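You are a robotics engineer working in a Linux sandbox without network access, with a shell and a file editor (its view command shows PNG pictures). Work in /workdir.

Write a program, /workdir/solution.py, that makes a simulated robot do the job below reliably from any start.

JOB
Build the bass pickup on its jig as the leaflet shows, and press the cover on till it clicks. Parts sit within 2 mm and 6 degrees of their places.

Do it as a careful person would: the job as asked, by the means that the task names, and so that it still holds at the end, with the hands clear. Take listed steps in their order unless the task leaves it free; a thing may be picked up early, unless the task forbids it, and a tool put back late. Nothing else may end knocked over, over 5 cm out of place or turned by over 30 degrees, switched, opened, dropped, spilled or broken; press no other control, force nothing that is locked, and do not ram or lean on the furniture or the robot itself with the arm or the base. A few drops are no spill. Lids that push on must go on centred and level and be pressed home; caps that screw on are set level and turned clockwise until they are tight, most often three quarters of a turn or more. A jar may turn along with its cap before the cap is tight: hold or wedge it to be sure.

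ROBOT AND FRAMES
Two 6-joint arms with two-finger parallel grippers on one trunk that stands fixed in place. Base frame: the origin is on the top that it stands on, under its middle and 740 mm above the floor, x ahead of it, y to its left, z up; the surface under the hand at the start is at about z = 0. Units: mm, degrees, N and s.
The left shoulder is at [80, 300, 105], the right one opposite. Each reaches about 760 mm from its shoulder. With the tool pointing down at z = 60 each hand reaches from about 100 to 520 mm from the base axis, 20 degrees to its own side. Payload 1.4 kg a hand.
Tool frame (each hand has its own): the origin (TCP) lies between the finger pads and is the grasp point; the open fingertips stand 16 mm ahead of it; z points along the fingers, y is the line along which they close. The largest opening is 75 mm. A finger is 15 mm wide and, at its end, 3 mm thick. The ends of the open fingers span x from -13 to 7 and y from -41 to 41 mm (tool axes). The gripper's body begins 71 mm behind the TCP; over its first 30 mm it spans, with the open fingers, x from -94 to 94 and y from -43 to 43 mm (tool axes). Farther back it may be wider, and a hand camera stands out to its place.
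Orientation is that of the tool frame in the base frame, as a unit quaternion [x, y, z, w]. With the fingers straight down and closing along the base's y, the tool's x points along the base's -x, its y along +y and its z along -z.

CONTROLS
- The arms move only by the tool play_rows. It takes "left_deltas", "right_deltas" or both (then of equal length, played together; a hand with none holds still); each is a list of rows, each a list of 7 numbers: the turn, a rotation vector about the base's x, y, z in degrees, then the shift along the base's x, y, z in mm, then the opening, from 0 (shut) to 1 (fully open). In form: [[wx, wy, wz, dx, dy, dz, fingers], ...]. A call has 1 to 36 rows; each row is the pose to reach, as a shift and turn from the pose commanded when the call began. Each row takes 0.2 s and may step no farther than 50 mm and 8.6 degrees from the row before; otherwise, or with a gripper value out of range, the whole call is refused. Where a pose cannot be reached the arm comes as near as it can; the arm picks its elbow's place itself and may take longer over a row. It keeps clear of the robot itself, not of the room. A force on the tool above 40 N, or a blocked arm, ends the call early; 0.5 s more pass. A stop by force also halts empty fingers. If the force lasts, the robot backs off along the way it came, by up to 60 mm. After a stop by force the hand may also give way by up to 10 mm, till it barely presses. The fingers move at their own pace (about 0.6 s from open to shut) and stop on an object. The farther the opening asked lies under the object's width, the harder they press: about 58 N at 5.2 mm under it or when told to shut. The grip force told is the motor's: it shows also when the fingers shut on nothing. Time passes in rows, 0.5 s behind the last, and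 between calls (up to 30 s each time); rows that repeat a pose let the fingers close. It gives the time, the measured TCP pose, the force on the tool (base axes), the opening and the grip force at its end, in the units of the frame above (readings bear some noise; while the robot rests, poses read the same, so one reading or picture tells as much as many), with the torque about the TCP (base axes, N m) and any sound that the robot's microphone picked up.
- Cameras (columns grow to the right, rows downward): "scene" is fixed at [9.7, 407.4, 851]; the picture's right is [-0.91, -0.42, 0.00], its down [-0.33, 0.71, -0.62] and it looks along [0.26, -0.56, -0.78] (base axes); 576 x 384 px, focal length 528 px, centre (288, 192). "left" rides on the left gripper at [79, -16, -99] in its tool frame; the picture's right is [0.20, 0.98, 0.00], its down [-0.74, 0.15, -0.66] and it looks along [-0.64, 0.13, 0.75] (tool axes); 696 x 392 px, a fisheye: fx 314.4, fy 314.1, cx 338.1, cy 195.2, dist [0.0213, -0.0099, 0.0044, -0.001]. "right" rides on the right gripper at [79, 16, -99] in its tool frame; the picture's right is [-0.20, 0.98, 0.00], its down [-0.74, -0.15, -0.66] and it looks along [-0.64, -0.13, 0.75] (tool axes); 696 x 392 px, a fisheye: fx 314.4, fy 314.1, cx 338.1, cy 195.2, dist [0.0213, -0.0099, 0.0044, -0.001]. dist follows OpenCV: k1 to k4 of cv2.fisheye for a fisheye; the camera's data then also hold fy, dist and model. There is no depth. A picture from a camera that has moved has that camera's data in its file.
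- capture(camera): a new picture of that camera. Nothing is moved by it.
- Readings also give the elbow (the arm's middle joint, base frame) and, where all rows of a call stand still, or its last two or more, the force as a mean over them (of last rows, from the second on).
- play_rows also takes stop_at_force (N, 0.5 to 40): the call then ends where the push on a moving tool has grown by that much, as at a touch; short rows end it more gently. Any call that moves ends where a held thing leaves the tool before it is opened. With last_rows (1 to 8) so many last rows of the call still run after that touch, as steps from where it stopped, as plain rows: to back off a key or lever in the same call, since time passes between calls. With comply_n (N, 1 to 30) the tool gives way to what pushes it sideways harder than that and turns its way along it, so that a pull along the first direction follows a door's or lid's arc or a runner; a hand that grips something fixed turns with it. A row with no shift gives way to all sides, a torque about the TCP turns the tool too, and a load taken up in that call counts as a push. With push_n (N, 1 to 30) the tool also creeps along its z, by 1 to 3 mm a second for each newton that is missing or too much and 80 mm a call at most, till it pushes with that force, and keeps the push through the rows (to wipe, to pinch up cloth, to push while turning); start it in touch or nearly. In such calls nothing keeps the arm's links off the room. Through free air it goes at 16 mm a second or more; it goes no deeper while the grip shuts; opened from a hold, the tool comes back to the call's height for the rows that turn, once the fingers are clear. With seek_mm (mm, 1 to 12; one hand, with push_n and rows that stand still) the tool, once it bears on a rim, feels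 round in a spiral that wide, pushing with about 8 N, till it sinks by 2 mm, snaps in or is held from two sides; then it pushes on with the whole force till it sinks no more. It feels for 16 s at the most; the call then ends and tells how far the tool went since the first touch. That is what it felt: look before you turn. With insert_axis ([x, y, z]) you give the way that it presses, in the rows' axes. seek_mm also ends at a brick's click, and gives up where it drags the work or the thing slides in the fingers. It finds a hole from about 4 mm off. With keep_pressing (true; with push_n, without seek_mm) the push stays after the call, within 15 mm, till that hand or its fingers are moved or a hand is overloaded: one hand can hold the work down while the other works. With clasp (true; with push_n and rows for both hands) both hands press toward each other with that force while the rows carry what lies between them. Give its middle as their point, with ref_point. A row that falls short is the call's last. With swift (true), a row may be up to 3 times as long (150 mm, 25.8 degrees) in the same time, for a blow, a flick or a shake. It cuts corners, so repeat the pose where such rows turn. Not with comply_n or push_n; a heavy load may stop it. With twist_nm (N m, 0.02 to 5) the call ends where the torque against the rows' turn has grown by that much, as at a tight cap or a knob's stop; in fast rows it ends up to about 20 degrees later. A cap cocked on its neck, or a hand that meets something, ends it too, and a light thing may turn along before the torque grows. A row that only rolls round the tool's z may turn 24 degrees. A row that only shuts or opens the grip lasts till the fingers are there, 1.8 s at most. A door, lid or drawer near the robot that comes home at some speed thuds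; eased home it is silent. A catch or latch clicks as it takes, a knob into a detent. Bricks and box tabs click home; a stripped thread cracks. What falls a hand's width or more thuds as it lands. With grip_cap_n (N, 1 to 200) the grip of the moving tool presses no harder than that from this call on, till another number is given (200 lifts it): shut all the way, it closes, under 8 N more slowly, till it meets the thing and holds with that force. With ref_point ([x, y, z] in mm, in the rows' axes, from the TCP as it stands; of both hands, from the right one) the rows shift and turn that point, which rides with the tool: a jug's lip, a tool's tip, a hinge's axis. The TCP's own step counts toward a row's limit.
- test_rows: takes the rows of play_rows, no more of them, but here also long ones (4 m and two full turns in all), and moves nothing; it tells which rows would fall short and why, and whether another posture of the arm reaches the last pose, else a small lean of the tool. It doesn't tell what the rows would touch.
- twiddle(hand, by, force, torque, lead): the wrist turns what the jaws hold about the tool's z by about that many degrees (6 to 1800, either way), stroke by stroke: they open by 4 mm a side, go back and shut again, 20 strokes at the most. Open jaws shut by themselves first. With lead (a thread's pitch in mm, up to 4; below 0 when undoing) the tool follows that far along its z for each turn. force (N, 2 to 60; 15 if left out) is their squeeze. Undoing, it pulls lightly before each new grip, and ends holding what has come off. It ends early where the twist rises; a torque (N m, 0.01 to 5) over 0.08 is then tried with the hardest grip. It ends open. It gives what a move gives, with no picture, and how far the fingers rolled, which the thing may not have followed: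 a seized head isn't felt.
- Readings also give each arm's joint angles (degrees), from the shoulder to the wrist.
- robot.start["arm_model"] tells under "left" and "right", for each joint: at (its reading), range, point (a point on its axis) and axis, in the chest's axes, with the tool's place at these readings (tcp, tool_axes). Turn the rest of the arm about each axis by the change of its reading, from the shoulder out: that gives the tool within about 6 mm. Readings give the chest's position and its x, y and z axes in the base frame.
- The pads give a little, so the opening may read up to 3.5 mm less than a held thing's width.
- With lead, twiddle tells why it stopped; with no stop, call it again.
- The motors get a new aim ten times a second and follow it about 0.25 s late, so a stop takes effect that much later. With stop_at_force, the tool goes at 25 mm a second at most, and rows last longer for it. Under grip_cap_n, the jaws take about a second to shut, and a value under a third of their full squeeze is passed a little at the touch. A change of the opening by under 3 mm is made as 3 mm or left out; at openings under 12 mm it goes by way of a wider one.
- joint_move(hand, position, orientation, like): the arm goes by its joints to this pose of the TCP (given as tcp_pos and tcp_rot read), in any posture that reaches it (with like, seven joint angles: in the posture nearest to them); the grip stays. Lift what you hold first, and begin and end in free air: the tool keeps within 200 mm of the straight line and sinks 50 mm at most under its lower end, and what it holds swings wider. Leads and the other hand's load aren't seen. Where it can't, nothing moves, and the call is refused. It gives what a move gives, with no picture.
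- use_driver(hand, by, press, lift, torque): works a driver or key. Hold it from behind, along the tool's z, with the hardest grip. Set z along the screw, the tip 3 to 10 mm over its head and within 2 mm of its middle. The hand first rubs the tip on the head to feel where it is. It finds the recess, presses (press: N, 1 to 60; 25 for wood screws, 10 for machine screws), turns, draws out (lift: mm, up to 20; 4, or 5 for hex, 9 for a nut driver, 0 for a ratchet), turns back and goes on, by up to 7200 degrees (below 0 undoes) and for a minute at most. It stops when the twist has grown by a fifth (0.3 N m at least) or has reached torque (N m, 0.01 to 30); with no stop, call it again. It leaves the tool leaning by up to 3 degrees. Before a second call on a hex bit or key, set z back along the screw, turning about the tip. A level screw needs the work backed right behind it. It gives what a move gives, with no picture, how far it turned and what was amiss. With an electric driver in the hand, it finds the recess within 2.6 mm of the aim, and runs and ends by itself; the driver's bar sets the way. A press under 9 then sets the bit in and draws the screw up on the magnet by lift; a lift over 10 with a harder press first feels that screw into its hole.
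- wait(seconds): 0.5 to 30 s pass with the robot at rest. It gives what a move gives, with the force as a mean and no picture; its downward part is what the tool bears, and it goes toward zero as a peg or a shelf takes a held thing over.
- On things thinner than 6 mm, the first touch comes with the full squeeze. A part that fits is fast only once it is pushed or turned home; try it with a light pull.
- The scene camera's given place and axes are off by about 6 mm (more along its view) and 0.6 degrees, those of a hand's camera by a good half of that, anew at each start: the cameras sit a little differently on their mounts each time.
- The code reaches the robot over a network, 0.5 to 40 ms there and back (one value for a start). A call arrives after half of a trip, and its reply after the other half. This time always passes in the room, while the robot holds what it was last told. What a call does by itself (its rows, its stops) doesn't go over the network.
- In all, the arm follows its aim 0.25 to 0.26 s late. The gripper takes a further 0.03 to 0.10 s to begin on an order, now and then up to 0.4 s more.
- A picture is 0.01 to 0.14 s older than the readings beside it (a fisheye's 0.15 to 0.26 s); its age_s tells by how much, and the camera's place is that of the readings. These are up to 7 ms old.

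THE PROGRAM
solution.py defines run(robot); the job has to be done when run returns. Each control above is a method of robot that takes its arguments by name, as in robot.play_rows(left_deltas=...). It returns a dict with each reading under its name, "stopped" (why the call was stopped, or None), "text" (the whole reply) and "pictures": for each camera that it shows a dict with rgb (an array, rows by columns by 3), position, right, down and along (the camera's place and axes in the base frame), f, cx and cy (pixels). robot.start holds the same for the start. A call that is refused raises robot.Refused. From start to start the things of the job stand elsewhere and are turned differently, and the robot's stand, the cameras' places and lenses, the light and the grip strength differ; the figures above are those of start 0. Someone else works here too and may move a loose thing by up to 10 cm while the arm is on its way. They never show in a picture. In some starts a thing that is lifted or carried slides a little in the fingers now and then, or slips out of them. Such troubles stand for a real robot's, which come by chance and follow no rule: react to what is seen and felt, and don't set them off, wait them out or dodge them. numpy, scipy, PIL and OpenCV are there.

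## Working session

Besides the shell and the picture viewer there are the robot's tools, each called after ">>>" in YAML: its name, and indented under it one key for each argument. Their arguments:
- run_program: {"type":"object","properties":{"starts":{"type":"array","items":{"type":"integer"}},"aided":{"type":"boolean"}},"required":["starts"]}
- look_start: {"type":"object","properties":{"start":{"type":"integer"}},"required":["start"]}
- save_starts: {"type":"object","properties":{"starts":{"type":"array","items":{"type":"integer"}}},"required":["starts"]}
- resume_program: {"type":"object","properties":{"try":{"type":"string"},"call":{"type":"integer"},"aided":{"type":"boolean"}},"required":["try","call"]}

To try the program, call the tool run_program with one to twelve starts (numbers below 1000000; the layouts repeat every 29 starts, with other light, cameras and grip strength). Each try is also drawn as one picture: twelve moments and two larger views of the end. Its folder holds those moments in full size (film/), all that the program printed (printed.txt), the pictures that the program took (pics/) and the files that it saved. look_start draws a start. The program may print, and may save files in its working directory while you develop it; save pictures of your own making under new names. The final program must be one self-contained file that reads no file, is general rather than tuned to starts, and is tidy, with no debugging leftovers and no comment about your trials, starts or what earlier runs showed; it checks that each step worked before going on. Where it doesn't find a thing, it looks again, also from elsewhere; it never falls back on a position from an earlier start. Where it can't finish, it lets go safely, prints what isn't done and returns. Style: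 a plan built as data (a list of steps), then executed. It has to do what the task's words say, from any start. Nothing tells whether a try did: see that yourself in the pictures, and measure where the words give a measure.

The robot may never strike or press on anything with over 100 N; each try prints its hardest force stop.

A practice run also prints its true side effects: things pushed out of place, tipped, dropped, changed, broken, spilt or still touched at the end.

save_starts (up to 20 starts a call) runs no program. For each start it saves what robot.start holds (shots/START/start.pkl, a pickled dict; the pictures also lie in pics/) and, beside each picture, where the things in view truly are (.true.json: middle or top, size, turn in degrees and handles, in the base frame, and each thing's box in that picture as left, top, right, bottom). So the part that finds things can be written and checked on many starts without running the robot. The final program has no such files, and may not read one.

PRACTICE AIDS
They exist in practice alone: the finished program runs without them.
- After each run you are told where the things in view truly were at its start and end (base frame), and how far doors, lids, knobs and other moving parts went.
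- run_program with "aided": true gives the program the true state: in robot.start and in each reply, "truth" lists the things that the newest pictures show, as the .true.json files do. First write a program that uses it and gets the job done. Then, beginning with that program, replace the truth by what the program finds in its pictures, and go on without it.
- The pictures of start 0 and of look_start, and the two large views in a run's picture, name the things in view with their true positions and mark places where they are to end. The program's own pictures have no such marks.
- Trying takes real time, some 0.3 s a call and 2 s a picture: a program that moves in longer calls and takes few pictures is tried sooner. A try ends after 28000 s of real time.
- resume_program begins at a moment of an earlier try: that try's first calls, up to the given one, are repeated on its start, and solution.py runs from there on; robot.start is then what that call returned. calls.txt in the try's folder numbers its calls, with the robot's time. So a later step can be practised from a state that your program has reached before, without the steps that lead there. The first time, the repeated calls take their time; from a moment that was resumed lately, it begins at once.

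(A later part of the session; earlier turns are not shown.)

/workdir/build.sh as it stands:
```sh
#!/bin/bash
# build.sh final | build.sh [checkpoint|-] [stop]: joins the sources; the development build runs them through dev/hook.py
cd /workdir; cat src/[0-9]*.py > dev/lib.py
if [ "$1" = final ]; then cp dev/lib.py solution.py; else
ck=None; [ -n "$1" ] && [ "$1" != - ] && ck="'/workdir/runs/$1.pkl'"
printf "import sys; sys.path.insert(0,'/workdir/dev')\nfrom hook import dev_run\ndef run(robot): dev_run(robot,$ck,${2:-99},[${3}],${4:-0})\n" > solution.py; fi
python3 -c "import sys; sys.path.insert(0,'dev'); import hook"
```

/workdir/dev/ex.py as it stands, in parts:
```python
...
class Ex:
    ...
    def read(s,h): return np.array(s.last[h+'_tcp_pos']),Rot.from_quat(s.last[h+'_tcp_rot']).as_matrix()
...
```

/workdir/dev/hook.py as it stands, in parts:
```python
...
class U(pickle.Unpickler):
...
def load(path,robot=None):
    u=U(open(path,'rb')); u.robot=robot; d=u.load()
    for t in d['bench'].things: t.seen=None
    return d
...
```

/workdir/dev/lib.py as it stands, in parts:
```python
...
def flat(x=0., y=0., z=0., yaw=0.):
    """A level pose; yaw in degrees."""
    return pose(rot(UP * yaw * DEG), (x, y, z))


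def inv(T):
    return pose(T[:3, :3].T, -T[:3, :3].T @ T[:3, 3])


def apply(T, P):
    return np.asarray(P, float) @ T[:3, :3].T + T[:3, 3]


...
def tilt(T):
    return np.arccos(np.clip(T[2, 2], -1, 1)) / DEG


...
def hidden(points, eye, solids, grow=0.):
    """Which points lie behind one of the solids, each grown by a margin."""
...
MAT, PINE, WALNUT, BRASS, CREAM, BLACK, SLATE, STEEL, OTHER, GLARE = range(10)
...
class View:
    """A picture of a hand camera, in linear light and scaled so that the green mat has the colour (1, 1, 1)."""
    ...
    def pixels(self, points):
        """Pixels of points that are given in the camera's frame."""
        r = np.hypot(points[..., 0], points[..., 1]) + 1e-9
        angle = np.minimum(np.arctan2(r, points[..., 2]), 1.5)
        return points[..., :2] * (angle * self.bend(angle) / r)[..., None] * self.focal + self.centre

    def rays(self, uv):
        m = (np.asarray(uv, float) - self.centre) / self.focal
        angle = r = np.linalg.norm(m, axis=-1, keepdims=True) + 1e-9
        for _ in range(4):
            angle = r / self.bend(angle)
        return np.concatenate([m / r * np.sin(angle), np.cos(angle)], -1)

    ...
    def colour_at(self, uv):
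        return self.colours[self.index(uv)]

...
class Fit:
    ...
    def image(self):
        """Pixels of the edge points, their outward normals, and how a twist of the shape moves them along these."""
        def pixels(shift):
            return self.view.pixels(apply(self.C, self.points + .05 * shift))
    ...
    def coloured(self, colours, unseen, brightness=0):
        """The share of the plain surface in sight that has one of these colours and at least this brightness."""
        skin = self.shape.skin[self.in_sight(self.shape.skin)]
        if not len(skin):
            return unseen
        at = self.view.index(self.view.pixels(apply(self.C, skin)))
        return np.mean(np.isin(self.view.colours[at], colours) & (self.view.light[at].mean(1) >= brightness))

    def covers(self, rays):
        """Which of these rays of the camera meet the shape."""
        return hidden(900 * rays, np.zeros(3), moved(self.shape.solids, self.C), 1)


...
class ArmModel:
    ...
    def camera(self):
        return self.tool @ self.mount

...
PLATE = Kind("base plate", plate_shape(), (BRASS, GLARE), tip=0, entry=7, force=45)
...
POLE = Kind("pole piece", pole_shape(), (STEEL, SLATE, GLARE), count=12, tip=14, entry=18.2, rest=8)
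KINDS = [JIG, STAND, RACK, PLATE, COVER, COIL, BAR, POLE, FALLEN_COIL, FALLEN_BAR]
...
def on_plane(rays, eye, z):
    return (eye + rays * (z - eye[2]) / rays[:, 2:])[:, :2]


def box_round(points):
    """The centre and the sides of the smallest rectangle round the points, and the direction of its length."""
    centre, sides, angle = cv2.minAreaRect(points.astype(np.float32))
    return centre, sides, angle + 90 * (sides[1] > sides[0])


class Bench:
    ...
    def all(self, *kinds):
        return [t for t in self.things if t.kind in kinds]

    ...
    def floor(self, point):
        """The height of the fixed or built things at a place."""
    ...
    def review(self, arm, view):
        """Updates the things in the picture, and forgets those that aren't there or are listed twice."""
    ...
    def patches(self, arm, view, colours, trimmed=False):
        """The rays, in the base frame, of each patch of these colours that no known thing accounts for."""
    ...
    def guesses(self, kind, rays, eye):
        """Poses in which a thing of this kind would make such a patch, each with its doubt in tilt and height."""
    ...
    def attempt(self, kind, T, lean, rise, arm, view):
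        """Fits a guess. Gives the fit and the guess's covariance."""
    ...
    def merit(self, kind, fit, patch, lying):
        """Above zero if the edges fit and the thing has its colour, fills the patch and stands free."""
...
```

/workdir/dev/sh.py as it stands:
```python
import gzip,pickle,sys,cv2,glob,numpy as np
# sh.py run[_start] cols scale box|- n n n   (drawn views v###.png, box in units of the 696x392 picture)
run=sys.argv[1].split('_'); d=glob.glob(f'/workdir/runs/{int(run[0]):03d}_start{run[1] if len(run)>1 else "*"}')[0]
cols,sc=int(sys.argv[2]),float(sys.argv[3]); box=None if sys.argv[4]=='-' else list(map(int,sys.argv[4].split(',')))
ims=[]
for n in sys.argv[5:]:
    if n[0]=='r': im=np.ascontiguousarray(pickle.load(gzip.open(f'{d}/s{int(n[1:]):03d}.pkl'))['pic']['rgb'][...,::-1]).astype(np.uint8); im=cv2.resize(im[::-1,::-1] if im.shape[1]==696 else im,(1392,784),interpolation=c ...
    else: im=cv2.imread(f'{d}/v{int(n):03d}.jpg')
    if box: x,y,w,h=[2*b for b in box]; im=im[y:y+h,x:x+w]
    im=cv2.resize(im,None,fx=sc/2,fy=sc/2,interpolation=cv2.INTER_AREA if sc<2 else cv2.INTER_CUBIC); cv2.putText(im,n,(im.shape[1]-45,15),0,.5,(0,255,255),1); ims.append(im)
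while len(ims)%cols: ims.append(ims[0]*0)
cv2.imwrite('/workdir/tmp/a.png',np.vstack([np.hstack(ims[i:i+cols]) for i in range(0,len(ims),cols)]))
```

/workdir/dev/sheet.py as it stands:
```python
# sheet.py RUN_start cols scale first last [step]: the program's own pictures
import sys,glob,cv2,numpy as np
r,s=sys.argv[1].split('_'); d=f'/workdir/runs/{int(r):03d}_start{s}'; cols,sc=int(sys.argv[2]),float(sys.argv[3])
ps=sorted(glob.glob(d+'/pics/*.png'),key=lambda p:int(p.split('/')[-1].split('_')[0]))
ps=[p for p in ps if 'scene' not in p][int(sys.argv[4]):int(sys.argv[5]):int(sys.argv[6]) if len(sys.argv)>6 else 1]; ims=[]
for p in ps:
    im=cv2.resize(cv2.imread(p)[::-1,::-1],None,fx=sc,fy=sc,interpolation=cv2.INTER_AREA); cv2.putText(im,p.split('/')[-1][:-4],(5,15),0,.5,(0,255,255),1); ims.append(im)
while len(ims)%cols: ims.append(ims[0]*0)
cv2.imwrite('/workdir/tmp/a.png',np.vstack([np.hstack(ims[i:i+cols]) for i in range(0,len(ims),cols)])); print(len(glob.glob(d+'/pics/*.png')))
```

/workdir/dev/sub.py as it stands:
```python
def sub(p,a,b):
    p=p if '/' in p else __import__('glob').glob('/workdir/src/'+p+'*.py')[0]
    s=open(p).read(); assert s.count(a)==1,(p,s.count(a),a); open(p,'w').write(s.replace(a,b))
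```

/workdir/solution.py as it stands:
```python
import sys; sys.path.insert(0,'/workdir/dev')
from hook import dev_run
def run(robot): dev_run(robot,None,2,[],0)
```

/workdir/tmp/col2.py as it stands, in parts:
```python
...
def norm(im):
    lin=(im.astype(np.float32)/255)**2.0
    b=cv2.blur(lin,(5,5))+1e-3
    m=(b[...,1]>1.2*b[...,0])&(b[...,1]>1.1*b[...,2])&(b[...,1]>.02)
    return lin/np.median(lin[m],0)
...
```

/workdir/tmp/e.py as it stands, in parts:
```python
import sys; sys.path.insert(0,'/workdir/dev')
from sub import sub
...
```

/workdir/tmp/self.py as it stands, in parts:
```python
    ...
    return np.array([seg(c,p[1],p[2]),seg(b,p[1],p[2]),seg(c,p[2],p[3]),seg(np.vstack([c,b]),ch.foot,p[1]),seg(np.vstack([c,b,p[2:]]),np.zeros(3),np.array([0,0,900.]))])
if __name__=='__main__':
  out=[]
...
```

```bash
cd /workdir && cut -c1-200 runs/038_start167/dev.txt | head -40; cat > tmp/onjig.py <<'E'
# for each saved survey picture: what the detector makes of the pole pieces that truly stand on the jig
import sys,gzip,pickle,io,glob
sys.path.insert(0,'/workdir/dev')
from hook import *
def state(d):
    u=U(io.BytesIO(d['state'])); u.robot=None; return u.load()
def probe(f,verbose=True):
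    d=pickle.load(gzip.open(f)); S=state(d); B=S['bench']; h=next(x for x in S['hands'] if x.side==d['side']); v=View(d['pic'])
    for t in B.things: t.seen=None
    h.mounts.append(inv(h.read)@v.given); B.review(h,v); out=[]
    for x in d['truth'] or []:
        if 'pole' in x['name'] and abs(x['centre'][2]-20)<2:
            c=np.array(x['centre']); eye=h.camera[:3,3]; dist=np.linalg.norm(c-eye)
            if any(np.linalg.norm(t.middle-c)<14 for t in B.all(POLE)): out.append((d['n'],c.round(),round(dist),'known')); continue
            P=[r for r in B.patches(h,v,POLE.colours) if np.linalg.norm(on_plane(r,eye,20).mean(0)-c[:2])<22]; res=[]
            for r in P:
                ms=[]
                for T,lean,rise in B.guesses(POLE,r,eye):
                    if tilt(T)>45: continue
                    fit,_=B.attempt(POLE,T,lean,rise,h,v); patch=r@h.camera[:3,:3]
                    uv,normals,_=fit.image(); o=uv+6*normals; o=o[~fit.covers(v.rays(o))]
                    kn=hidden(900*v.rays(o),np.zeros(3),fit.blockers,-1); free=(kn|(v.colour_at(o)==MAT)).mean()
                    ms.append(f"m{B.merit(POLE,fit,patch,False):.2f} sh{fit.share:.2f} ex{fit.exposed:.2f} col{fit.coloured(POLE.colours,.5):.2f} fill{fit.covers(patch).mean():.2f} free{free:.2f} z{T[2,3]:.0f}")
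                res.append((len(r),np.round(box_round(on_plane(r,eye,11))[1]),ms))
            out.append((d['n'],c.round(),round(dist),res))
    return out
if __name__=='__main__':
    for f in sorted(glob.glob(f'/workdir/runs/{sys.argv[1]}/s0[0-4]*.pkl')):
        for o in probe(f): print(*o)
E
python3 tmp/onjig.py 038_start167
```

```text
0 STEP 0 survey () t0.0
1   look l 0.7s co98 +cove@447,134,11
3   look l 0.6s ji97 st96 po96 po100 po98 +jig@320,46,10 +stan@304,231,2 +pole@231,147,11 +pole@237,109,11 +pole@259,66,11
5   look l 0.3s ji93 st92 po87 po94 po96 ba97 +bar@330,244,10
7   look l 0.5s co97 ji94 st99 po91 po98 ba95 ba94 +base@163,23,2
9   look l 1.0s co100 ji98 po92 po91 ba96 ra100 co100 po95 +rack@270,-145,8 +coil@453,6,6 +pole@365,32,11
11   look l 0.5s co99 ji95 st100 po84 ba95 ba96 ra100 po93 co100 po93 po98 +coil@345,-132,6 +pole@109,-138,11 +pole@414,-68,11
13   look l 0.4s co99 ji93 st100 ba97 ra100 po97 co100 po98
15   look l 0.3s co97 st100 co100
17   look l 0.5s 
19   look l 1.2s 
21   look l 0.2s co100 st99 ba100
23   look r 0.4s co100 po96
25   look r 0.3s ji97 ba95 ra100 po90 +pole@268,-247,11
27   look r 0.3s ji98 ba93 ra100 co100 po95 po91
29   look r 0.7s ba91 ra100 co100 po91 po94
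31   look r 0.6s co98 ji93 st93 po100 po100 ba98 ba95 ra100 co100 co100 -pole@355,26,11
33   look r 0.4s co98 ji90 po98 po98 po97 ba92 ra100 co100 co100 po95
35   look r 0.4s co92 ji93 st96 po96 ba97 ra100 co100
37   look r 0.3s co100 co100 po96
38 jig 318,46,9.6 y89 t0 h11; stand 304,231,2.4 y-1 t0 h9; rack 269,-144,8.0 y89 t0 h9; base  162,24,1.3 y3 t0 h8; cover 447,131,10.8 y67 t0 h10; coil 451,6,6.0 y6 t0 h6; coil 346,-131,6.0 y107 t0 h8;
38 STEP 1 clear_jig () t60.4
38 PRINT The pickup is built and its cover has clicked.
38 END 54 s real
1 [362.  38.  20.] 311 []
3 [362.  38.  20.] 369 [(113, array([13., 26.]), [])]
5 [362.  38.  20.] 360 [(107, array([11., 26.]), [])]
7 [362.  38.  20.] 392 []
9 [362.  38.  20.] 320 [(58, array([10., 10.]), ['m1.86 sh0.95 ex0.81 col1.00 fill0.91 free0.92 z0'])]
11 [362.  38.  20.] 256 known
13 [362.  38.  20.] 258 []
15 [362.  38.  20.] 322 []
17 [362.  38.  20.] 414 []
19 [362.  38.  20.] 487 []
21 [362.  38.  20.] 422 []
23 [362.  38.  20.] 386 []
25 [362.  38.  20.] 414 [(47, array([24.,  8.]), [])]
27 [362.  38.  20.] 405 []
29 [362.  38.  20.] 430 []
31 [362.  38.  20.] 338 [(65, array([15., 10.]), ['m0.00 sh0.50 ex0.81 col0.50 fill0.92 free0.96 z4'])]
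33 [362.  38.  20.] 286 [(77, array([10., 11.]), ['m0.00 sh0.48 ex0.73 col0.25 fill0.95 free0.96 z4'])]
35 [362.  38.  20.] 305 []
37 [362.  38.  20.] 382 []
```

```bash
cd /workdir && sed -i "s|np.round(x\['centre'\]/4)|np.round(np.array(x['centre'])/4)|" dev/resurvey.py && time python3 dev/resurvey.py 032 033 034 035 038 2>&1 | tail -20
```

```text
    try: b.survey()
         ~~~~~~~~^^
  File "/workdir/dev/lib.py", line 1886, in survey
    self.bench.ground.find_walls(self.robot.start["left_tcp_pos"][0] + 20)
                                 ~~~~~~~~~~~~~~~~^^^^^^^^^^^^^^^^
TypeError: 'function' object is not subscriptable
"""

The above exception was the direct cause of the following exception:

Traceback (most recent call last):
  File "/workdir/dev/resurvey.py", line 33, in <module>
    res=[(d,r) for d,r in Pool(os.cpu_count()).map(one,ds) if r]
                          ~~~~~~~~~~~~~~~~~~~~~~~~^^^^^^^^
TypeError: 'function' object is not subscriptable
real	0m40.025s
user	1m13.934s
sys	0m0.600s
```

```bash
cd /workdir && sed -i "s|    class Refused(Exception): pass|    class Refused(Exception): pass\n    start={'left_tcp_pos':[399.]}|" dev/resurvey.py && time python3 dev/resurvey.py 032 033 034 035 038 2>&1 | tail -20
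```

```text
038_start167 ([362.0, 38.0, 20.0], 99, 6, False)
39 surveys; on the jig 27 missed 1 ; all ('true', 312) ('found', 295) ('false', 14)
real	3m5.384s
user	6m3.207s
sys	0m1.128s
```

```bash
cd /workdir && python3 - <<'E'
import sys; sys.path.insert(0,'dev')
from sub import sub
sub('50','''                levels = {self.floor(on_plane(rays, eye, level + mid).mean(0)) for level in (0, 9, 17)}
                z, rise = np.mean(list(levels)), .1 if levels == {0} else 1 + 1.5 * len(levels)
                yield flat(*on_plane(rays, eye, z + mid).mean(0), z), .05, rise
''','''                aside = apply(flat(yaw=angle), (0, 5, 0))[:2] * [[-1], [1]]
                levels = {self.floor(p) for level in (0, 9, 17) for p in on_plane(rays, eye, level + mid).mean(0) + aside}
                z, rise = np.mean(list(levels)), .1 if levels == {0} else 1 + 1.5 * len(levels)
                for shown in (mid, height - 3) if z else (mid,):    # against wood, only its top may stand out
                    yield flat(*on_plane(rays, eye, z + shown).mean(0), z), .05, rise
''')
E
./build.sh - 2; python3 tmp/onjig.py 038_start167; python3 dev/resurvey.py 038
python3 - <<'E'
import sys,gzip,pickle; sys.path.insert(0,'/workdir/dev')
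from hook import *
pal=np.array([(0,120,0),(230,170,100),(120,50,10),(255,220,0),(255,255,200),(0,0,0),(60,60,160),(170,170,170),(255,0,255),(255,255,255)],np.uint8); rows=[[],[]]
for n in (3,9,11,13,31,33,35):
    d=pickle.load(gzip.open(f'/workdir/runs/038_start167/s{n:03d}.pkl')); v=View(d['pic'])
    u,w=v.pixels(apply(inv(v.given),np.array([354.,32,20]))).astype(int); 
    for k,im in enumerate((d['pic']['rgb'].astype(np.uint8),pal[v.colours])):
        im=np.pad(im,((40,40),(40,40),(0,0))); rows[k].append(cv2.resize(im[w:w+80,u:u+80][::-1,::-1],None,fx=2.6,fy=2.6,interpolation=cv2.INTER_NEAREST))
cv2.imwrite('/workdir/tmp/a.png',np.vstack([np.hstack(r) for r in rows])[...,::-1])
E
```

```text
1 [362.  38.  20.] 311 []
3 [362.  38.  20.] 369 [(113, array([13., 26.]), [])]
5 [362.  38.  20.] 360 [(107, array([11., 26.]), [])]
7 [362.  38.  20.] 392 []
9 [362.  38.  20.] 320 [(58, array([10., 10.]), ['m0.00 sh0.49 ex1.00 col0.50 fill1.00 free0.97 z4', 'm1.90 sh0.97 ex0.76 col0.75 fill0.93 free0.88 z4'])]
11 [362.  38.  20.] 256 known
13 [362.  38.  20.] 258 []
15 [362.  38.  20.] 322 []
17 [362.  38.  20.] 414 []
19 [362.  38.  20.] 487 []
21 [362.  38.  20.] 422 []
23 [362.  38.  20.] 386 []
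25 [362.  38.  20.] 414 [(47, array([24.,  8.]), [])]
27 [362.  38.  20.] 405 []
29 [362.  38.  20.] 430 []
31 [362.  38.  20.] 338 [(65, array([15., 10.]), ['m0.00 sh0.50 ex0.81 col0.50 fill0.92 free0.96 z4', 'm1.95 sh1.00 ex0.76 col1.00 fill0.95 free0.96 z4'])]
33 [362.  38.  20.] 286 [(77, array([10., 11.]), ['m0.00 sh0.48 ex0.73 col0.25 fill0.95 free0.96 z4', 'm1.89 sh0.95 ex0.73 col0.75 fill0.95 free0.83 z4'])]
35 [362.  38.  20.] 305 []
37 [362.  38.  20.] 382 []
1 surveys; on the jig 1 missed 0 ; all ('true', 8) ('found', 7) ('false', 0)
```

View /workdir/tmp/a.png

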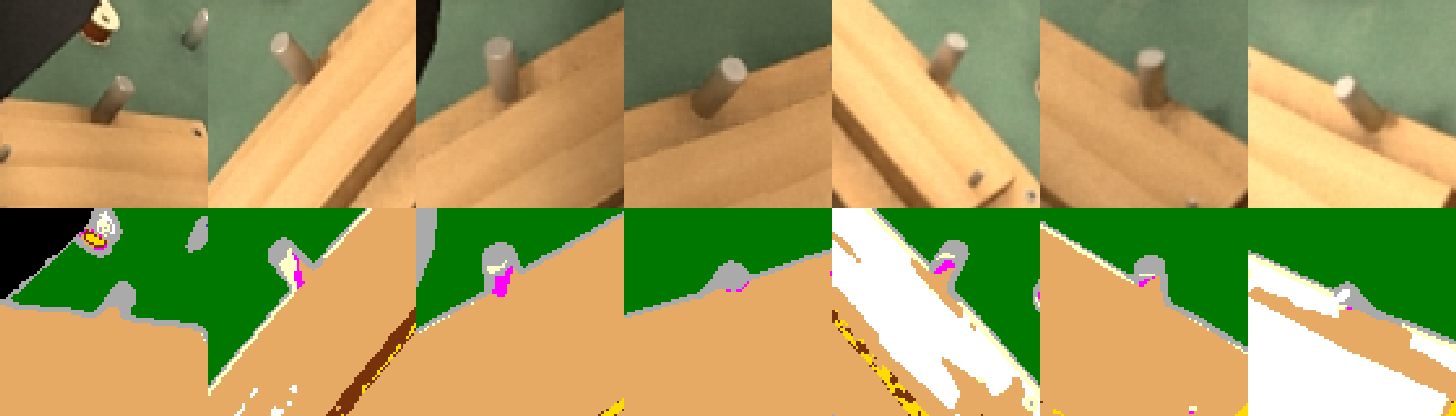

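```bash
cd /workdir && sed -i 's/o\[2\]<2 or/o[2]<4 or/' dev/resurvey.py && awk 'length>120{print FILENAME": "FNR}' src/*.py; time python3 dev/resurvey.py 032 033 034 035 038 2>&1 | tail -20
```

```text
src/50_bench.py: 396
032_start136 ([266.0, 321.0, 20.0], 1, 3, True)
033_start123 ([302.0, -161.0, 20.0], 0, 3, True)
033_start136 ([266.0, 321.0, 20.0], 1, 3, True)
39 surveys; on the jig 27 missed 0 ; all ('true', 312) ('found', 294) ('false', 17)
real	3m8.500s
user	6m6.784s
sys	0m1.218s
```

```bash
cd /workdir && python3 dev/sheet.py 36_157 5 .44 12 112 3
```

```text
156
```

View /workdir/tmp/a.png

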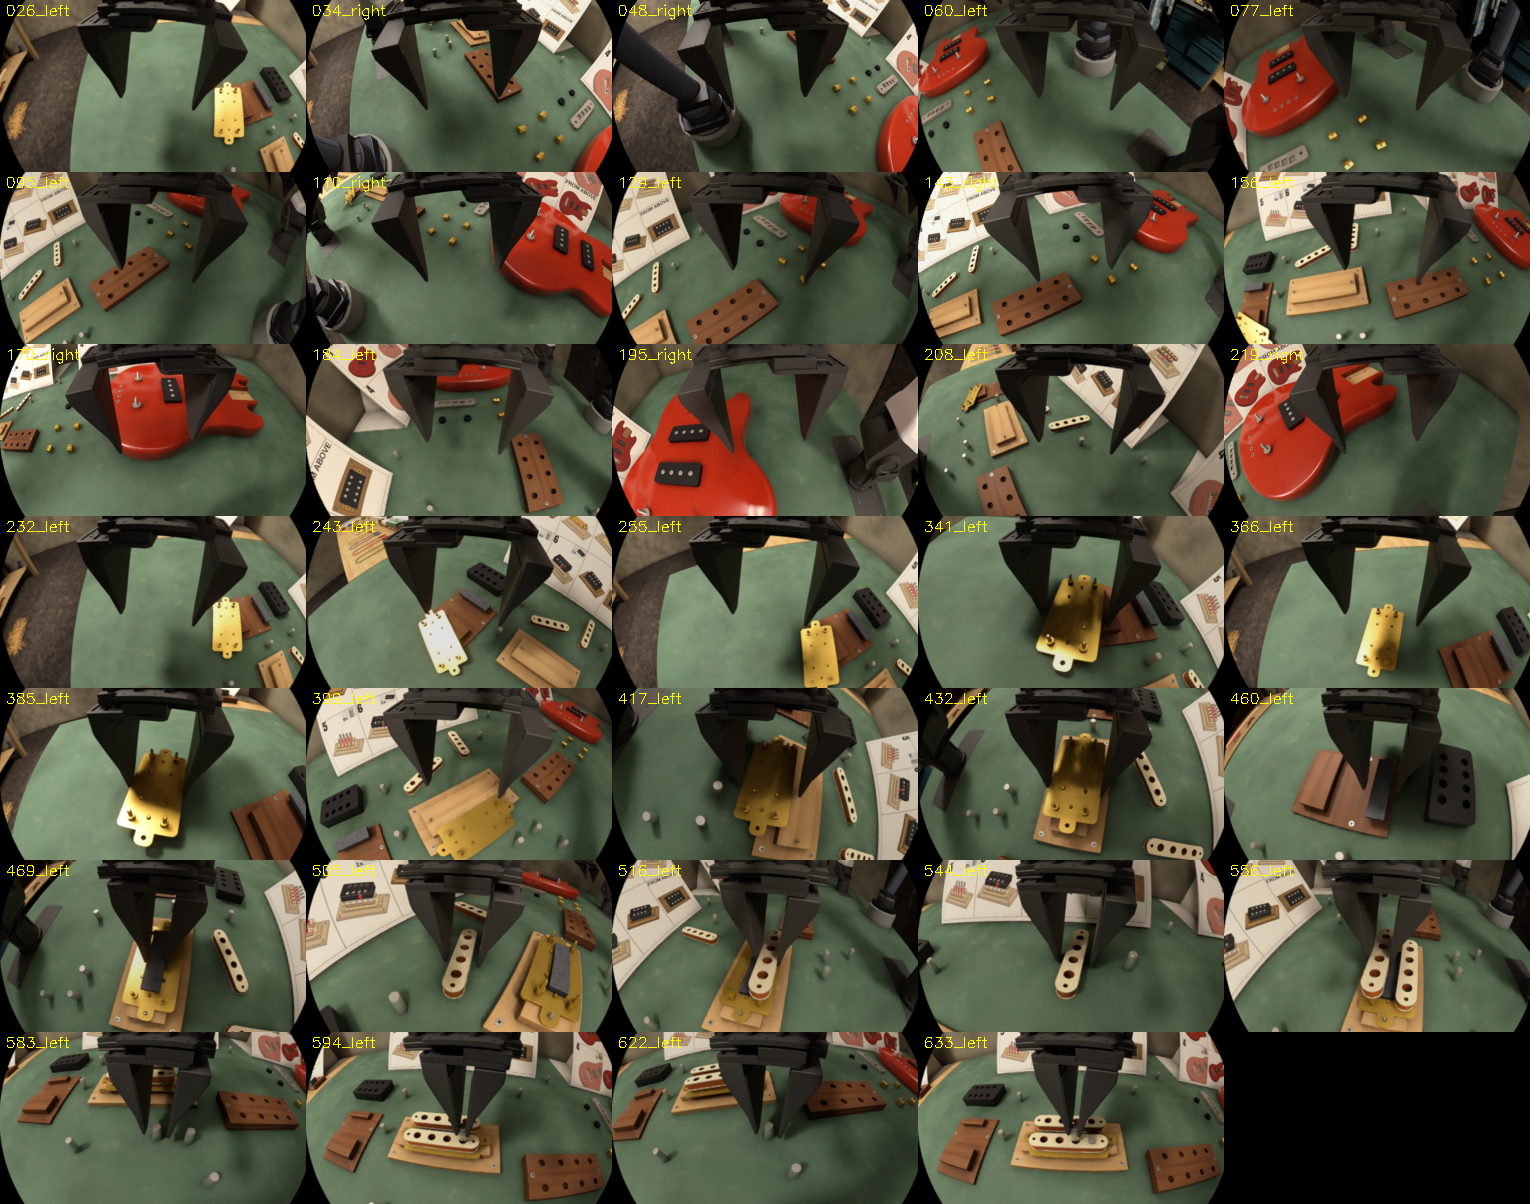

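```bash
cd /workdir && python3 - <<'E'
import sys; sys.path.insert(0,'dev')
from sub import sub
sub('50','''                aside = apply(flat(yaw=angle), (0, 5, 0))[:2] * [[-1], [1]]
                levels = {self.floor(p) for level in (0, 9, 17) for p in on_plane(rays, eye, level + mid).mean(0) + aside}
''','''                feet = [flat(*on_plane(rays, eye, level + mid).mean(0), 0, angle) for level in (0, 9, 17)]
                levels = {self.floor(apply(foot, (0, aside, 0))) for foot in feet for aside in (-5, 5)}
''')
E
./build.sh - 3; sed -n 100,202p src/30_pictures.py
```

```text
    def in_sight(self, points, own=()):
        eye = inv(self.C)[:3, 3]
        seen = self.view.inside(self.view.pixels(apply(self.C, points)))
        seen[seen] = ~hidden(points[seen], eye, own, -.15)
        ahead = apply(self.C, points[seen] + 3 * unit(eye - points[seen]))
        seen[seen] = ~hidden(ahead, np.zeros(3), self.blockers, .8)
        return seen

    def set(self, C):
        self.C = C
        rows, counts = self.shape.outline(inv(C)[:3, 3])
        rows = rows[counts]
        seen = self.in_sight(rows[:, :3], self.shape.solids)
        self.exposed = seen.sum() / max(len(rows), 1)
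        self.points, self.along, self.out = np.split(rows[seen, :9], 3, axis=1)
        self.kinds, self.weights = rows[seen, 9].astype(int), rows[seen, 11]

    def image(self):
        """Pixels of the edge points, their outward normals, and how a twist of the shape moves them along these."""
        def pixels(shift):
            return self.view.pixels(apply(self.C, self.points + .05 * shift))
        uv = pixels(0)
        normals = unit(pixels(self.along) - uv)[:, ::-1] * (1, -1)
        normals *= np.where(np.sum(normals * (pixels(self.out) - uv), 1) < 0, -1, 1)[:, None]
        g = np.stack([np.sum((pixels(axis) - uv) * normals, 1) / .05 for axis in np.eye(3)], 1)
        return uv, normals, np.c_[np.cross(self.points, g), g]

    def search(self, cov):
        """Looks through the poses that the covariance allows, from coarse to fine."""
        dice = np.random.default_rng(0)
        while len(self.points) >= 8:
            _, normals, J = self.image()
            doubt = np.sqrt(np.mean(np.sum(J @ cov * J, 1)))
            if doubt < 1.3:
                return
            twists = dice.standard_normal((int(np.clip(150 * doubt, 300, 1500)), 6)) @ np.linalg.cholesky(cov).T * 1.3
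            twists[0] = 0
            some = np.linspace(0, len(J) - 1, min(90, len(J))).astype(int)
            points = self.points[some] @ Rotation.from_rotvec(twists[:, :3]).as_matrix().transpose(0, 2, 1)
            uv = self.view.pixels(apply(self.C, points + twists[:, None, 3:]).astype(np.float32))
            g = cv2.remap(self.view.slope(1.2 if doubt < 3 else 2 if doubt < 7 else 3.5),
                          uv.astype(np.float32), None, cv2.INTER_LINEAR)
            nu, nv = normals[some].T
            light, warm = g[..., 0] * nu + g[..., 2] * nv, g[..., 1] * nu + g[..., 3] * nv
            plain = light ** 2 + warm ** 2
            match = np.choose(self.kinds[some], [plain, np.minimum(light, 0) ** 2, np.maximum(light, 0) ** 2,
                                                 2 * np.minimum(warm, 0) ** 2, plain, plain + warm ** 2])
            score = match / ((g * g).sum(2) + 100) @ self.weights[some]
            self.set(self.C @ step_of(twists[score.argmax()]))
            cov = cov / 4

    def refine(self, expected, cov, reaches=(3, 2, 1.5, 1.5)):
        """Weighs the edges against the expected pose. A seventh unknown is how far bright areas bleed."""
        prior = np.linalg.inv(block_diag(cov, .25 ** 2))
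        for reach in reaches:
            if len(self.points) < 8:
                return
            uv, normals, J = self.image()
            glaring = (self.kinds == YELLOW) & self.view.clipped[self.view.index(uv - 3 * normals)]
            kinds = np.where(glaring, LIGHT, self.kinds)
            J = np.c_[J, np.take([0, 1, -1, 1, 0, 0], kinds)]
            offset, strength = self.view.edges_near(uv, normals, kinds, reach)
            so_far, x = np.r_[twist_of(inv(expected) @ self.C), 0], np.zeros(7)
            for _ in range(5):
                misfit = offset - J @ x
                w = self.weights * strength ** 2 / (strength ** 2 + 9) / (1 + (misfit / (.3 * reach)) ** 2) / .45 ** 2
                H = J.T * w @ J
                x = np.linalg.solve(H + prior, J.T @ (w * offset) - prior @ so_far)
            self.C = self.C @ step_of(x)
        self.good = (np.abs(misfit) < np.where(self.kinds == HUE, 1.3, .8)) & (strength > 1.5)
        self.share = self.weights @ self.good / self.weights.sum()
        self.information = H[:6, :6] - np.outer(H[:6, 6], H[:6, 6]) / (H[6, 6] + prior[6, 6])

    def run(self, cov):
        expected = self.C
        self.search(cov)
        self.refine(expected, cov)
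        twist = twist_of(inv(expected) @ self.C)
        self.share *= twist @ np.linalg.solve(cov, twist) < 40
        return self

    def scour(self, cov):
        """Like run, for a very vague pose: the best of the fits from a grid of starts."""
        variances, axes = np.linalg.eigh(cov[3:, 3:])
        ways = cov[:, 3:] @ axes[:, 1:] / np.sqrt(variances[1:])
        starts = (self.C @ step_of(ways @ start) for start in itertools.product((0, -1, 1, -2.2, 2.2), repeat=2))
        fits = (Fit(self.view, self.shape, C, self.blockers).run(cov / 2.5) for C in starts)
        best = max(fits, key=lambda fit: (fit.share - .6) * fit.weights.sum())
        best.refine(self.C, cov, (1.5,))
        return best

    def coloured(self, colours, unseen, brightness=0):
        """The share of the plain surface in sight that has one of these colours and at least this brightness."""
        skin = self.shape.skin[self.in_sight(self.shape.skin)]
        if not len(skin):
            return unseen
        at = self.view.index(self.view.pixels(apply(self.C, skin)))
        return np.mean(np.isin(self.view.colours[at], colours) & (self.view.light[at].mean(1) >= brightness))

    def covers(self, rays):
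        """Which of these rays of the camera meet the shape."""
        return hidden(900 * rays, np.zeros(3), moved(self.shape.solids, self.C), 1)
```

>>> run_program:
  starts: [157]
  aided: true

```text
start 157: the program ran to its end; ended at 544 s after 365 calls; force stops 0; side effects: none; picture: runs/039_start157/film.png
truly, at the start (base frame, mm): brass base plate middle [249.0, 471.0, 21.0], turned -111.0 degrees; alnico bar middle [358.0, 485.0, 18.0], turned -90.0 degrees; wound coil middle [468.0, 226.0, 6.0], turned -9.0 degrees; wound coil middle [422.0, 328.0, 6.0], turned 114.0 degrees; pole piece middle [214.0, 368.0, 11.0], turned 118.0 degrees; pole piece middle [234.0, 239.0, 11.0], turned -2.0 degrees; pole piece middle [334.0, 406.0, 11.0], turned -11.0 degrees; pole piece middle [427.0, 406.0, 11.0], turned -95.0 degrees; pole piece middle [238.0, 274.0, 11.0], turned 174.0 degrees; pole piece middle [185.0, 223.0, 11.0], turned 127.0 degrees; pole piece middle [544.0, 67.0, 11.0], turned -88.0 degrees; pole piece middle [459.0, 169.0, 11.0], turned -78.0 degrees; pickup cover middle [441.0, 508.0, 11.0], turned -94.0 degrees; red bass body middle [383.0, -374.0, 32.0], turned -90.0 degrees; bridge bar middle [438.0, -95.0, 5.0], turned -90.0 degrees; pickup leaflet middle [642.0, 315.0, 133.0], turned -90.0 degrees
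truly, at the end (base frame, mm): brass base plate middle [328.0, 300.0, 29.0], turned 90.0 degrees; alnico bar middle [358.0, 485.0, 18.0], turned -90.0 degrees; wound coil middle [468.0, 226.0, 6.0], turned -9.0 degrees; wound coil middle [422.0, 328.0, 6.0], turned 114.0 degrees; pole piece middle [214.0, 368.0, 11.0], turned 118.0 degrees; pole piece middle [234.0, 239.0, 11.0], turned -2.0 degrees; pole piece middle [334.0, 406.0, 11.0], turned -11.0 degrees; pole piece middle [427.0, 406.0, 11.0], turned -95.0 degrees; pole piece middle [238.0, 274.0, 11.0], turned 174.0 degrees; pole piece middle [185.0, 223.0, 11.0], turned 127.0 degrees; pole piece middle [544.0, 67.0, 11.0], turned -88.0 degrees; pole piece middle [459.0, 169.0, 11.0], turned -78.0 degrees; pickup cover middle [441.0, 508.0, 11.0], turned -94.0 degrees; red bass body middle [383.0, -374.0, 32.0], turned -90.0 degrees; pickup leaflet middle [642.0, 315.0, 133.0], turned -90.0 degrees; brass saddle middle [318.0, -35.0, 8.0], turned -79.0 degrees
365 The pickup is built and its cover has clicked.
```

```bash
cd /workdir && grep -n "base@\|TAKE\|PRINT\|STEP" runs/039_start157/dev.txt | cut -c1-150; cat > tmp/plate.py <<'E'
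# for each saved picture before the plate is known: what the detector makes of it
import sys,gzip,pickle,io,glob
sys.path.insert(0,'/workdir/dev'); sys.path.insert(0,'/workdir/tmp')
from hook import *
from onjig import state
def probe(f):
    d=pickle.load(gzip.open(f)); S=state(d); B=S['bench']; h=next(x for x in S['hands'] if x.side==d['side']); v=View(d['pic'])
    x=next((x for x in d['truth'] or [] if 'plate' in x['name']),None)
    if not x: return
    h.mounts.append(inv(h.read)@v.given); B.review(h,v); c=np.array(x['centre']); eye=h.camera[:3,3]; dist=np.linalg.norm(c-eye)
    if B.all(PLATE): return d['n'],'known'
    if dist>400: return
    res=[]
    for r in B.patches(h,v,PLATE.colours):
        if np.linalg.norm(on_plane(r,eye,15).mean(0)-c[:2])>60 or len(r)<100: continue
        ms=[]
        for gs in (B.guesses,B.tumbles):
            L=[]
            for T,lean,rise in gs(PLATE,r,eye):
                fit,_=B.attempt(PLATE,T,lean,rise,h,v); patch=r@h.camera[:3,:3]
                uv,normals,_=fit.image(); o=uv+6*normals; o=o[~fit.covers(v.rays(o))]
                kn=hidden(900*v.rays(o),np.zeros(3),fit.blockers,-1); free=(kn|np.isin(v.colour_at(o),(MAT,WALNUT))).mean()
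                L.append((fit.share,f"m{B.merit(PLATE,fit,patch,False):.2f} sh{fit.share:.2f} ex{fit.exposed:.2f} col{fit.coloured(PLATE.colours,.5):.2f} fill{fit.covers(patch).mean():.2f} free{free:.2f} t{tilt(h.camera@fit.C):.0f}"))
            ms.append(max(L)[1] if L else '-')
        res.append((len(r),np.round(box_round(on_plane(r,eye,6))[1]).tolist(),*ms))
    return d['n'],round(dist),*res
if __name__=='__main__':
    for f in sorted(glob.glob(f'/workdir/runs/{sys.argv[1]}/s[0-9]*.pkl')):
        o=probe(f)
        if o and o[1]=='known': print(*o); break
        if o: print(*o)
E
python3 tmp/plate.py 039_start157; grep -n -A14 "def plate_shape" src/20_shapes.py
```

```text
1:0 STEP 0 survey () t0.0
12:21   look l 0.7s co97 po98 ji94 ba83 po68 st56 ba92 +base@255,470,14t17
13:23   look l 0.3s co97 co100 po96 ji96 ra100 ba92 po89 po89 po87 co100 st94 -base@255,470,14t17
18:30 STEP 1 clear_jig () t51.0
19:30 STEP 2 fit ('base plate',) t51.0
67:212   look l 1.7s co99 po86 po96 ji93 ba74 st58 ba90 +base@255,471,13t18
103:285 TAKE base plate [255. 470.  14.] t17 left r259 grip [ 0.  0. 16.] [0. 0. 0.] 68.5
112:325 TAKE base plate [171. 575.   2.] t0 left r297 grip [ 0.  0. 16.] [0. 0. 0.] 68.5
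124:365 PRINT The pickup is built and its cover has clicked.
1 280 (111, [43.0, 3.0], '-', '-')
119:def plate_shape(lx=101.8, ly=55.5, r=5.3, h=2.3, ears=127.9, ear_y=15.8, hole_x=56.5, post_x=40.9, post_y=15, seat=9.2):
120-    s = Shape((ears, ly, h))
121-    s.block(lx, ly, r, 0, h, (26, 14, 3), LIGHT, YELLOW, keep=lambda x, y: abs(y) > 10)
122-    s.block(ears, ear_y, 6, 0, h, (40, 1, 3), LIGHT, YELLOW, keep=lambda x, y: abs(x) > 53)
123-    for i in (-1, 1):
124-        s.ring(i * hole_x, 0, h, 2.2, DARK, 2)
125-    for i, j in CORNERS:
126-        s.block(7.5, 7.5, 3.75, h, seat, (0, 0, 3), LIGHT, None, DARK, (i * post_x, j * post_y))
127-        s.flank(i * post_x, j * post_y, 3.75, h, seat, DARK, 2, .5)
128-        s.pin(i * post_x, j * post_y, 1.9, seat, 18)
129-    s.paint(np.linspace(-30, 30, 5), (-22, -5, 5, 22), h)
130-    s.paint((-48, 48), (-22, -6, 6, 22), h)
131-    return s
132-
133-Traceback (most recent call last):
  File "/workdir/tmp/plate.py", line 29, in <module>
    o=probe(f)
  File "/workdir/tmp/plate.py", line 10, in probe
    h.mounts.append(inv(h.read)@v.given); B.review(h,v); c=np.array(x['centre']); eye=h.camera[:3,3]; dist=np.linalg.norm(c-eye)
                                          ~~~~~~~~^^^^^
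  File "/workdir/dev/lib.py", line 1057, in review
    thing.seen = self.track(thing, arm, view)
                 ~~~~~~~~~~^^^^^^^^^^^^^^^^^^
  File "/workdir/dev/lib.py", line 1025, in track
    where, far = self.surprise(thing, arm, view)
                 ~~~~~~~~~~~~~^^^^^^^^^^^^^^^^^^
  File "/workdir/dev/lib.py", line 1045, in surprise
    if thing.kind.fixed and not any(t.seen and t.kind.fixed and t.fit.view is view for t in self.things):
                                ~~~^^^^^^^^^^^^^^^^^^^^^^^^^^^^^^^^^^^^^^^^^^^^^^^^^^^^^^^^^^^^^^^^^^^^^
  File "/workdir/dev/lib.py", line 1045, in <genexpr>
    if thing.kind.fixed and not any(t.seen and t.kind.fixed and t.fit.view is view for t in self.things):
                                                                ^^^^^^^^^^
AttributeError: 'NoneType' object has no attribute 'view'
```

```bash
cd /workdir && sed -i 's/    h.mounts.append(inv(h.read)@v.given); B.review(h,v); c=/    for t in B.things: t.seen=None\n    h.mounts.append(inv(h.read)@v.given); known=B.all(PLATE); B.review(h,v)\n    if known: print("   was known",known[0].seen,known[0].fit and (round(known[0].fit.share,2),round(known[0].fit.exposed,2)))\n    c=/; s/        if o and o\[1\]==.known.: print(\*o); break/        if o and o[1]=="known" and o[0]>100: break/' tmp/plate.py && python3 tmp/plate.py 039_start157 | cut -c1-230; python3 dev/sh.py 039_157 3 .8 - r1 r3 r5 r19 21 r23
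```

```text
1 280 (111, [43.0, 3.0], '-', '-')
3 311
5 354
7 382
13 350
15 279 (121, [71.0, 3.0], '-', '-') (163, [9.0, 30.0], '-', '-')
17 219 (101, [6.0, 15.0], '-', '-')
19 199 (401, [42.0, 61.0], '-', '-')
21 268 (471, [140.0, 65.0], 'm1.92 sh0.92 ex0.96 col1.00 fill0.99 free0.88 t17', 'm1.94 sh0.94 ex0.95 col1.00 fill0.99 free0.89 t17')
   was known False (np.float64(0.51), np.float64(0.79))
23 273 (109, [26.0, 9.0], '-', '-')
44 380
47 344
74 392
82 354
91 268
118 397
126 333 (169, [85.0, 27.0], '-', '-')
134 311 (118, [39.0, 15.0], '-', '-')
142 222
151 366
154 350
157 314 (381, [134.0, 40.0], 'm0.00 sh0.92 ex0.93 col0.36 fill1.00 free0.82 t18', 'm0.00 sh0.93 ex0.96 col0.36 fill1.00 free0.83 t18')
165 235 (479, [99.0, 56.0], 'm0.00 sh0.16 ex0.68 col0.71 fill0.95 free0.68 t19', 'm0.00 sh0.21 ex0.71 col0.52 fill0.74 free0.59 t42')
176 276 (134, [36.0, 13.0], '-', '-') (233, [66.0, 31.0], '-', '-')
179 276 (143, [26.0, 8.0], '-', '-') (222, [31.0, 12.0], '-', '-')
187 235 (435, [55.0, 55.0], '-', '-')
195 270 (445, [98.0, 52.0], 'm0.00 sh0.23 ex0.54 col0.67 fill0.83 free0.53 t26', 'm0.00 sh0.41 ex0.63 col0.79 fill0.87 free0.46 t28')
203 279 (116, [62.0, 3.0], '-', '-') (134, [9.0, 25.0], '-', '-')
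206 234 (295, [33.0, 14.0], '-', '-') (153, [53.0, 3.0], '-', '-')
209 258
212 230 (480, [120.0, 65.0], 'm1.83 sh0.85 ex0.84 col0.96 fill0.98 free0.92 t17', 'm1.88 sh0.90 ex0.84 col0.96 fill0.97 free0.71 t18')
   was known True (np.float64(0.91), np.float64(0.9))
```

View /workdir/tmp/a.png

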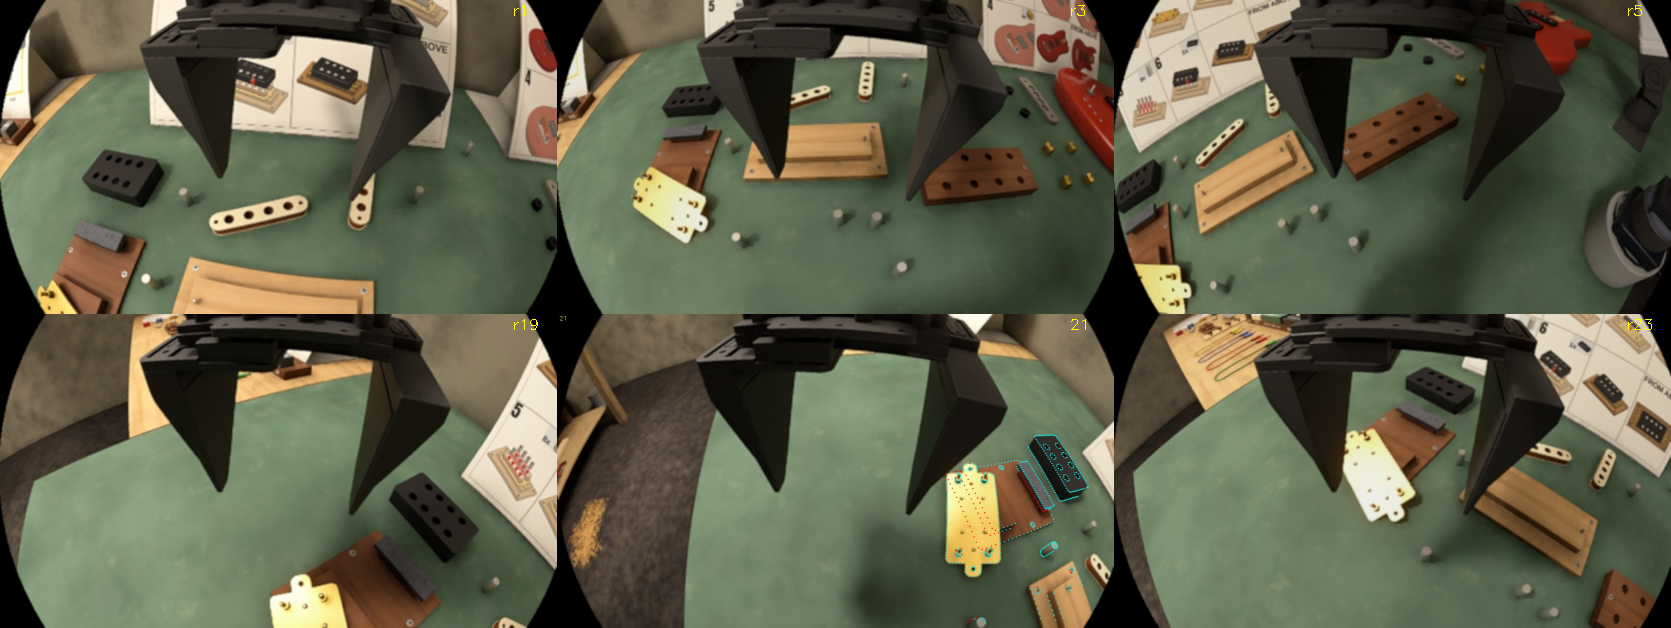

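```bash
cd /workdir && python3 - <<'E'
import sys,gzip,pickle,glob; sys.path.insert(0,'/workdir/dev')
from hook import *
pal=np.array([(0,120,0),(230,170,100),(120,50,10),(255,220,0),(255,255,160),(0,0,0),(60,60,160),(170,170,170),(255,0,255),(0,255,255)],np.uint8); rows=[[],[]]
for n in (3,21,23,157,179,203):
    d=pickle.load(gzip.open(f'/workdir/runs/039_start157/s{n:03d}.pkl')); v=View(d['pic']); rgb=d['pic']['rgb'].astype(np.uint8)
    u,w=v.pixels(apply(inv(v.given),np.array([255.,471,15]))).astype(int); B=cv2.blur(rgb,(3,3))
    print(n,rgb[w-4:w+4,u-4:u+4].reshape(-1,3).mean(0).round(),'max',B.reshape(-1,3).max(0),np.percentile(B[...,0],[99,99.9]))
    for k,im in enumerate((rgb,pal[v.colours])):
        im=np.pad(im,((100,100),(100,100),(0,0))); rows[k].append(cv2.resize(im[w:w+200,u:u+200][::-1,::-1],None,fx=1.25,fy=1.25,interpolation=cv2.INTER_NEAREST))
cv2.imwrite('/workdir/tmp/a.png',np.vstack([np.hstack(r) for r in rows])[...,::-1])
# the brightest red in the survey pictures of each try and camera
out=[]
for r in sorted(glob.glob('/workdir/runs/03[2-7]_start*')):
    for side in('left','right'):
        m=[cv2.blur(cv2.imread(p)[...,2],(3,3)).max() for p in sorted(glob.glob(r+f'/pics/0[0-4]?_{side}.png'))]
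        if m: out.append((int(np.max(m)),int(np.median(m)),int(np.min(m))))
print(sorted(out)[:24],len(out))
E
```

```text
3 [234. 233. 162.] max [236 235 224] [233. 234.]
21 [248. 228. 129.] max [255 254 238] [247. 254.]
23 [234. 232. 194.] max [240 239 233] [237. 238.]
157 [217. 197. 108.] max [235 234 230] [225. 233.]
179 [226. 226. 204.] max [230 227 222] [226. 227.]
203 [227. 213. 126.] max [229 224 215] [222. 227.]
[(225, 207, 185), (237, 216, 199), (238, 224, 202), (240, 220, 202), (241, 232, 214), (247, 224, 208), (248, 220, 207), (249, 228, 214), (249, 232, 199), (251, 221, 207), (253, 243, 227), (253, 244, 220), (254, 240, 231), (255, 226, 203), (255, 230, 202), (255, 232, 217), (255, 234, 201), (255, 234, 209), (255, 234, 213), (255, 235, 204), (255, 237, 227), (255, 238, 219), (255, 239, 236), (255, 240, 206)] 114
```

View /workdir/tmp/a.png

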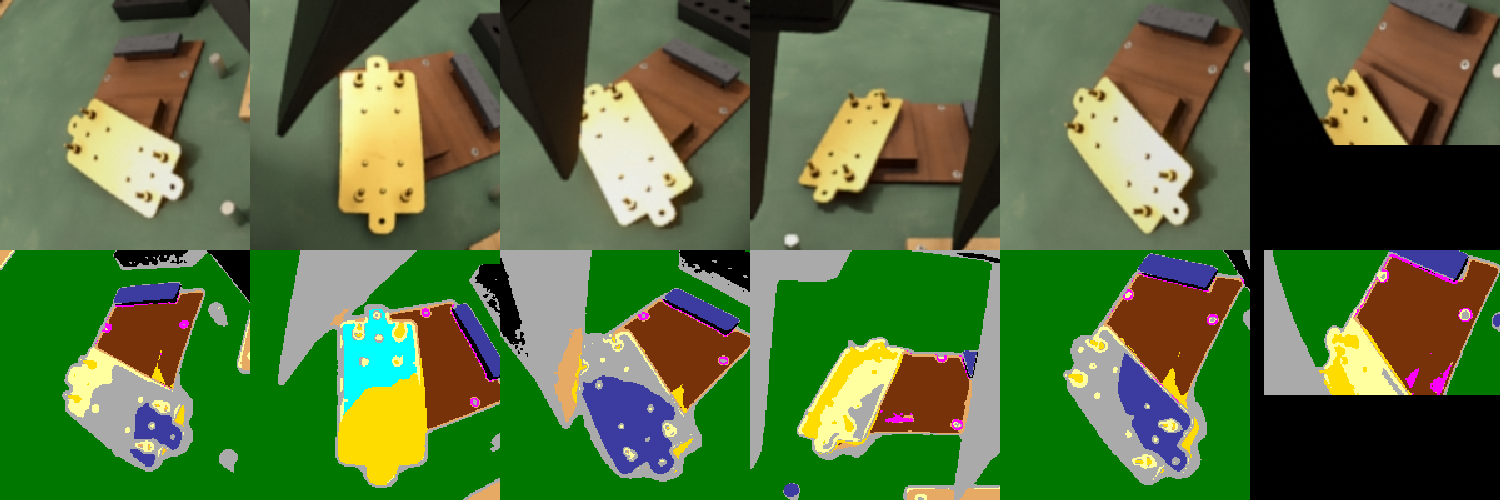

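```bash
cd /workdir && python3 - <<'E'
p='dev/resurvey.py'; s=open(p).read()
s=s.replace("return d,dict(on=on,","hits={k.name:[t.hits for t in b.bench.all(k)] for k in KINDS[:7]}\n    return d,dict(hits=hits,ph=sum(t.hits for t,e in zip(K,D.min(1)) if e<14),on=on,")
s=s.replace("for k in('true','found','false')])","for k in('true','found','false','ph')])\n    for k in KINDS[:7]: print(k.name,'hits',sum(sum(r['hits'][k.name]) for _,r in res),'weak',[(d[14:].replace('_start','_'),r['hits'][k.name]) for d,r in res if len(r['hits'][k.name])<k.count or min(r['hits'][k.name])<2])")
open(p,'w').write(s)
E
python3 dev/resurvey.py 032 033 034 035 038 039 2>&1 | tail -8
python3 - <<'E'
import sys; sys.path.insert(0,'/workdir/dev')
from sub import sub
sub('30','''        self.clipped = cv2.blur(light[..., 0], (3, 3)) > .93
''','''        level = cv2.blur(light[..., 0], (3, 3))
        self.clipped = level > .93 * max(np.percentile(level, 99.9), .72)    # a camera may saturate below full white
''')
E
./build.sh - 3; python3 dev/resurvey.py 032 033 034 035 038 039 2>&1 | tail -8
```

```text
40 surveys; on the jig 27 missed 0 ; all ('true', 320) ('found', 301) ('false', 17) ('ph', 1555)
jig hits 420 weak []
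stand hits 349 weak [('034_143', [])]
rack hits 306 weak []
base plate hits 291 weak [('039_157', [])]
cover hits 333 weak []
coil hits 523 weak [('032_113', [8]), ('032_117', [9]), ('033_117', [9]), ('033_125', [9]), ('034_141', [5]), ('034_142', [8]), ('034_146', [8])]
bar hits 302 weak []
40 surveys; on the jig 27 missed 0 ; all ('true', 320) ('found', 301) ('false', 17) ('ph', 1555)
jig hits 420 weak []
stand hits 349 weak [('034_143', [])]
rack hits 306 weak []
base plate hits 294 weak []
cover hits 333 weak []
coil hits 524 weak [('032_113', [8]), ('032_117', [9]), ('033_117', [9]), ('033_125', [9]), ('034_141', [5]), ('034_142', [8]), ('034_146', [8])]
bar hits 302 weak []
```

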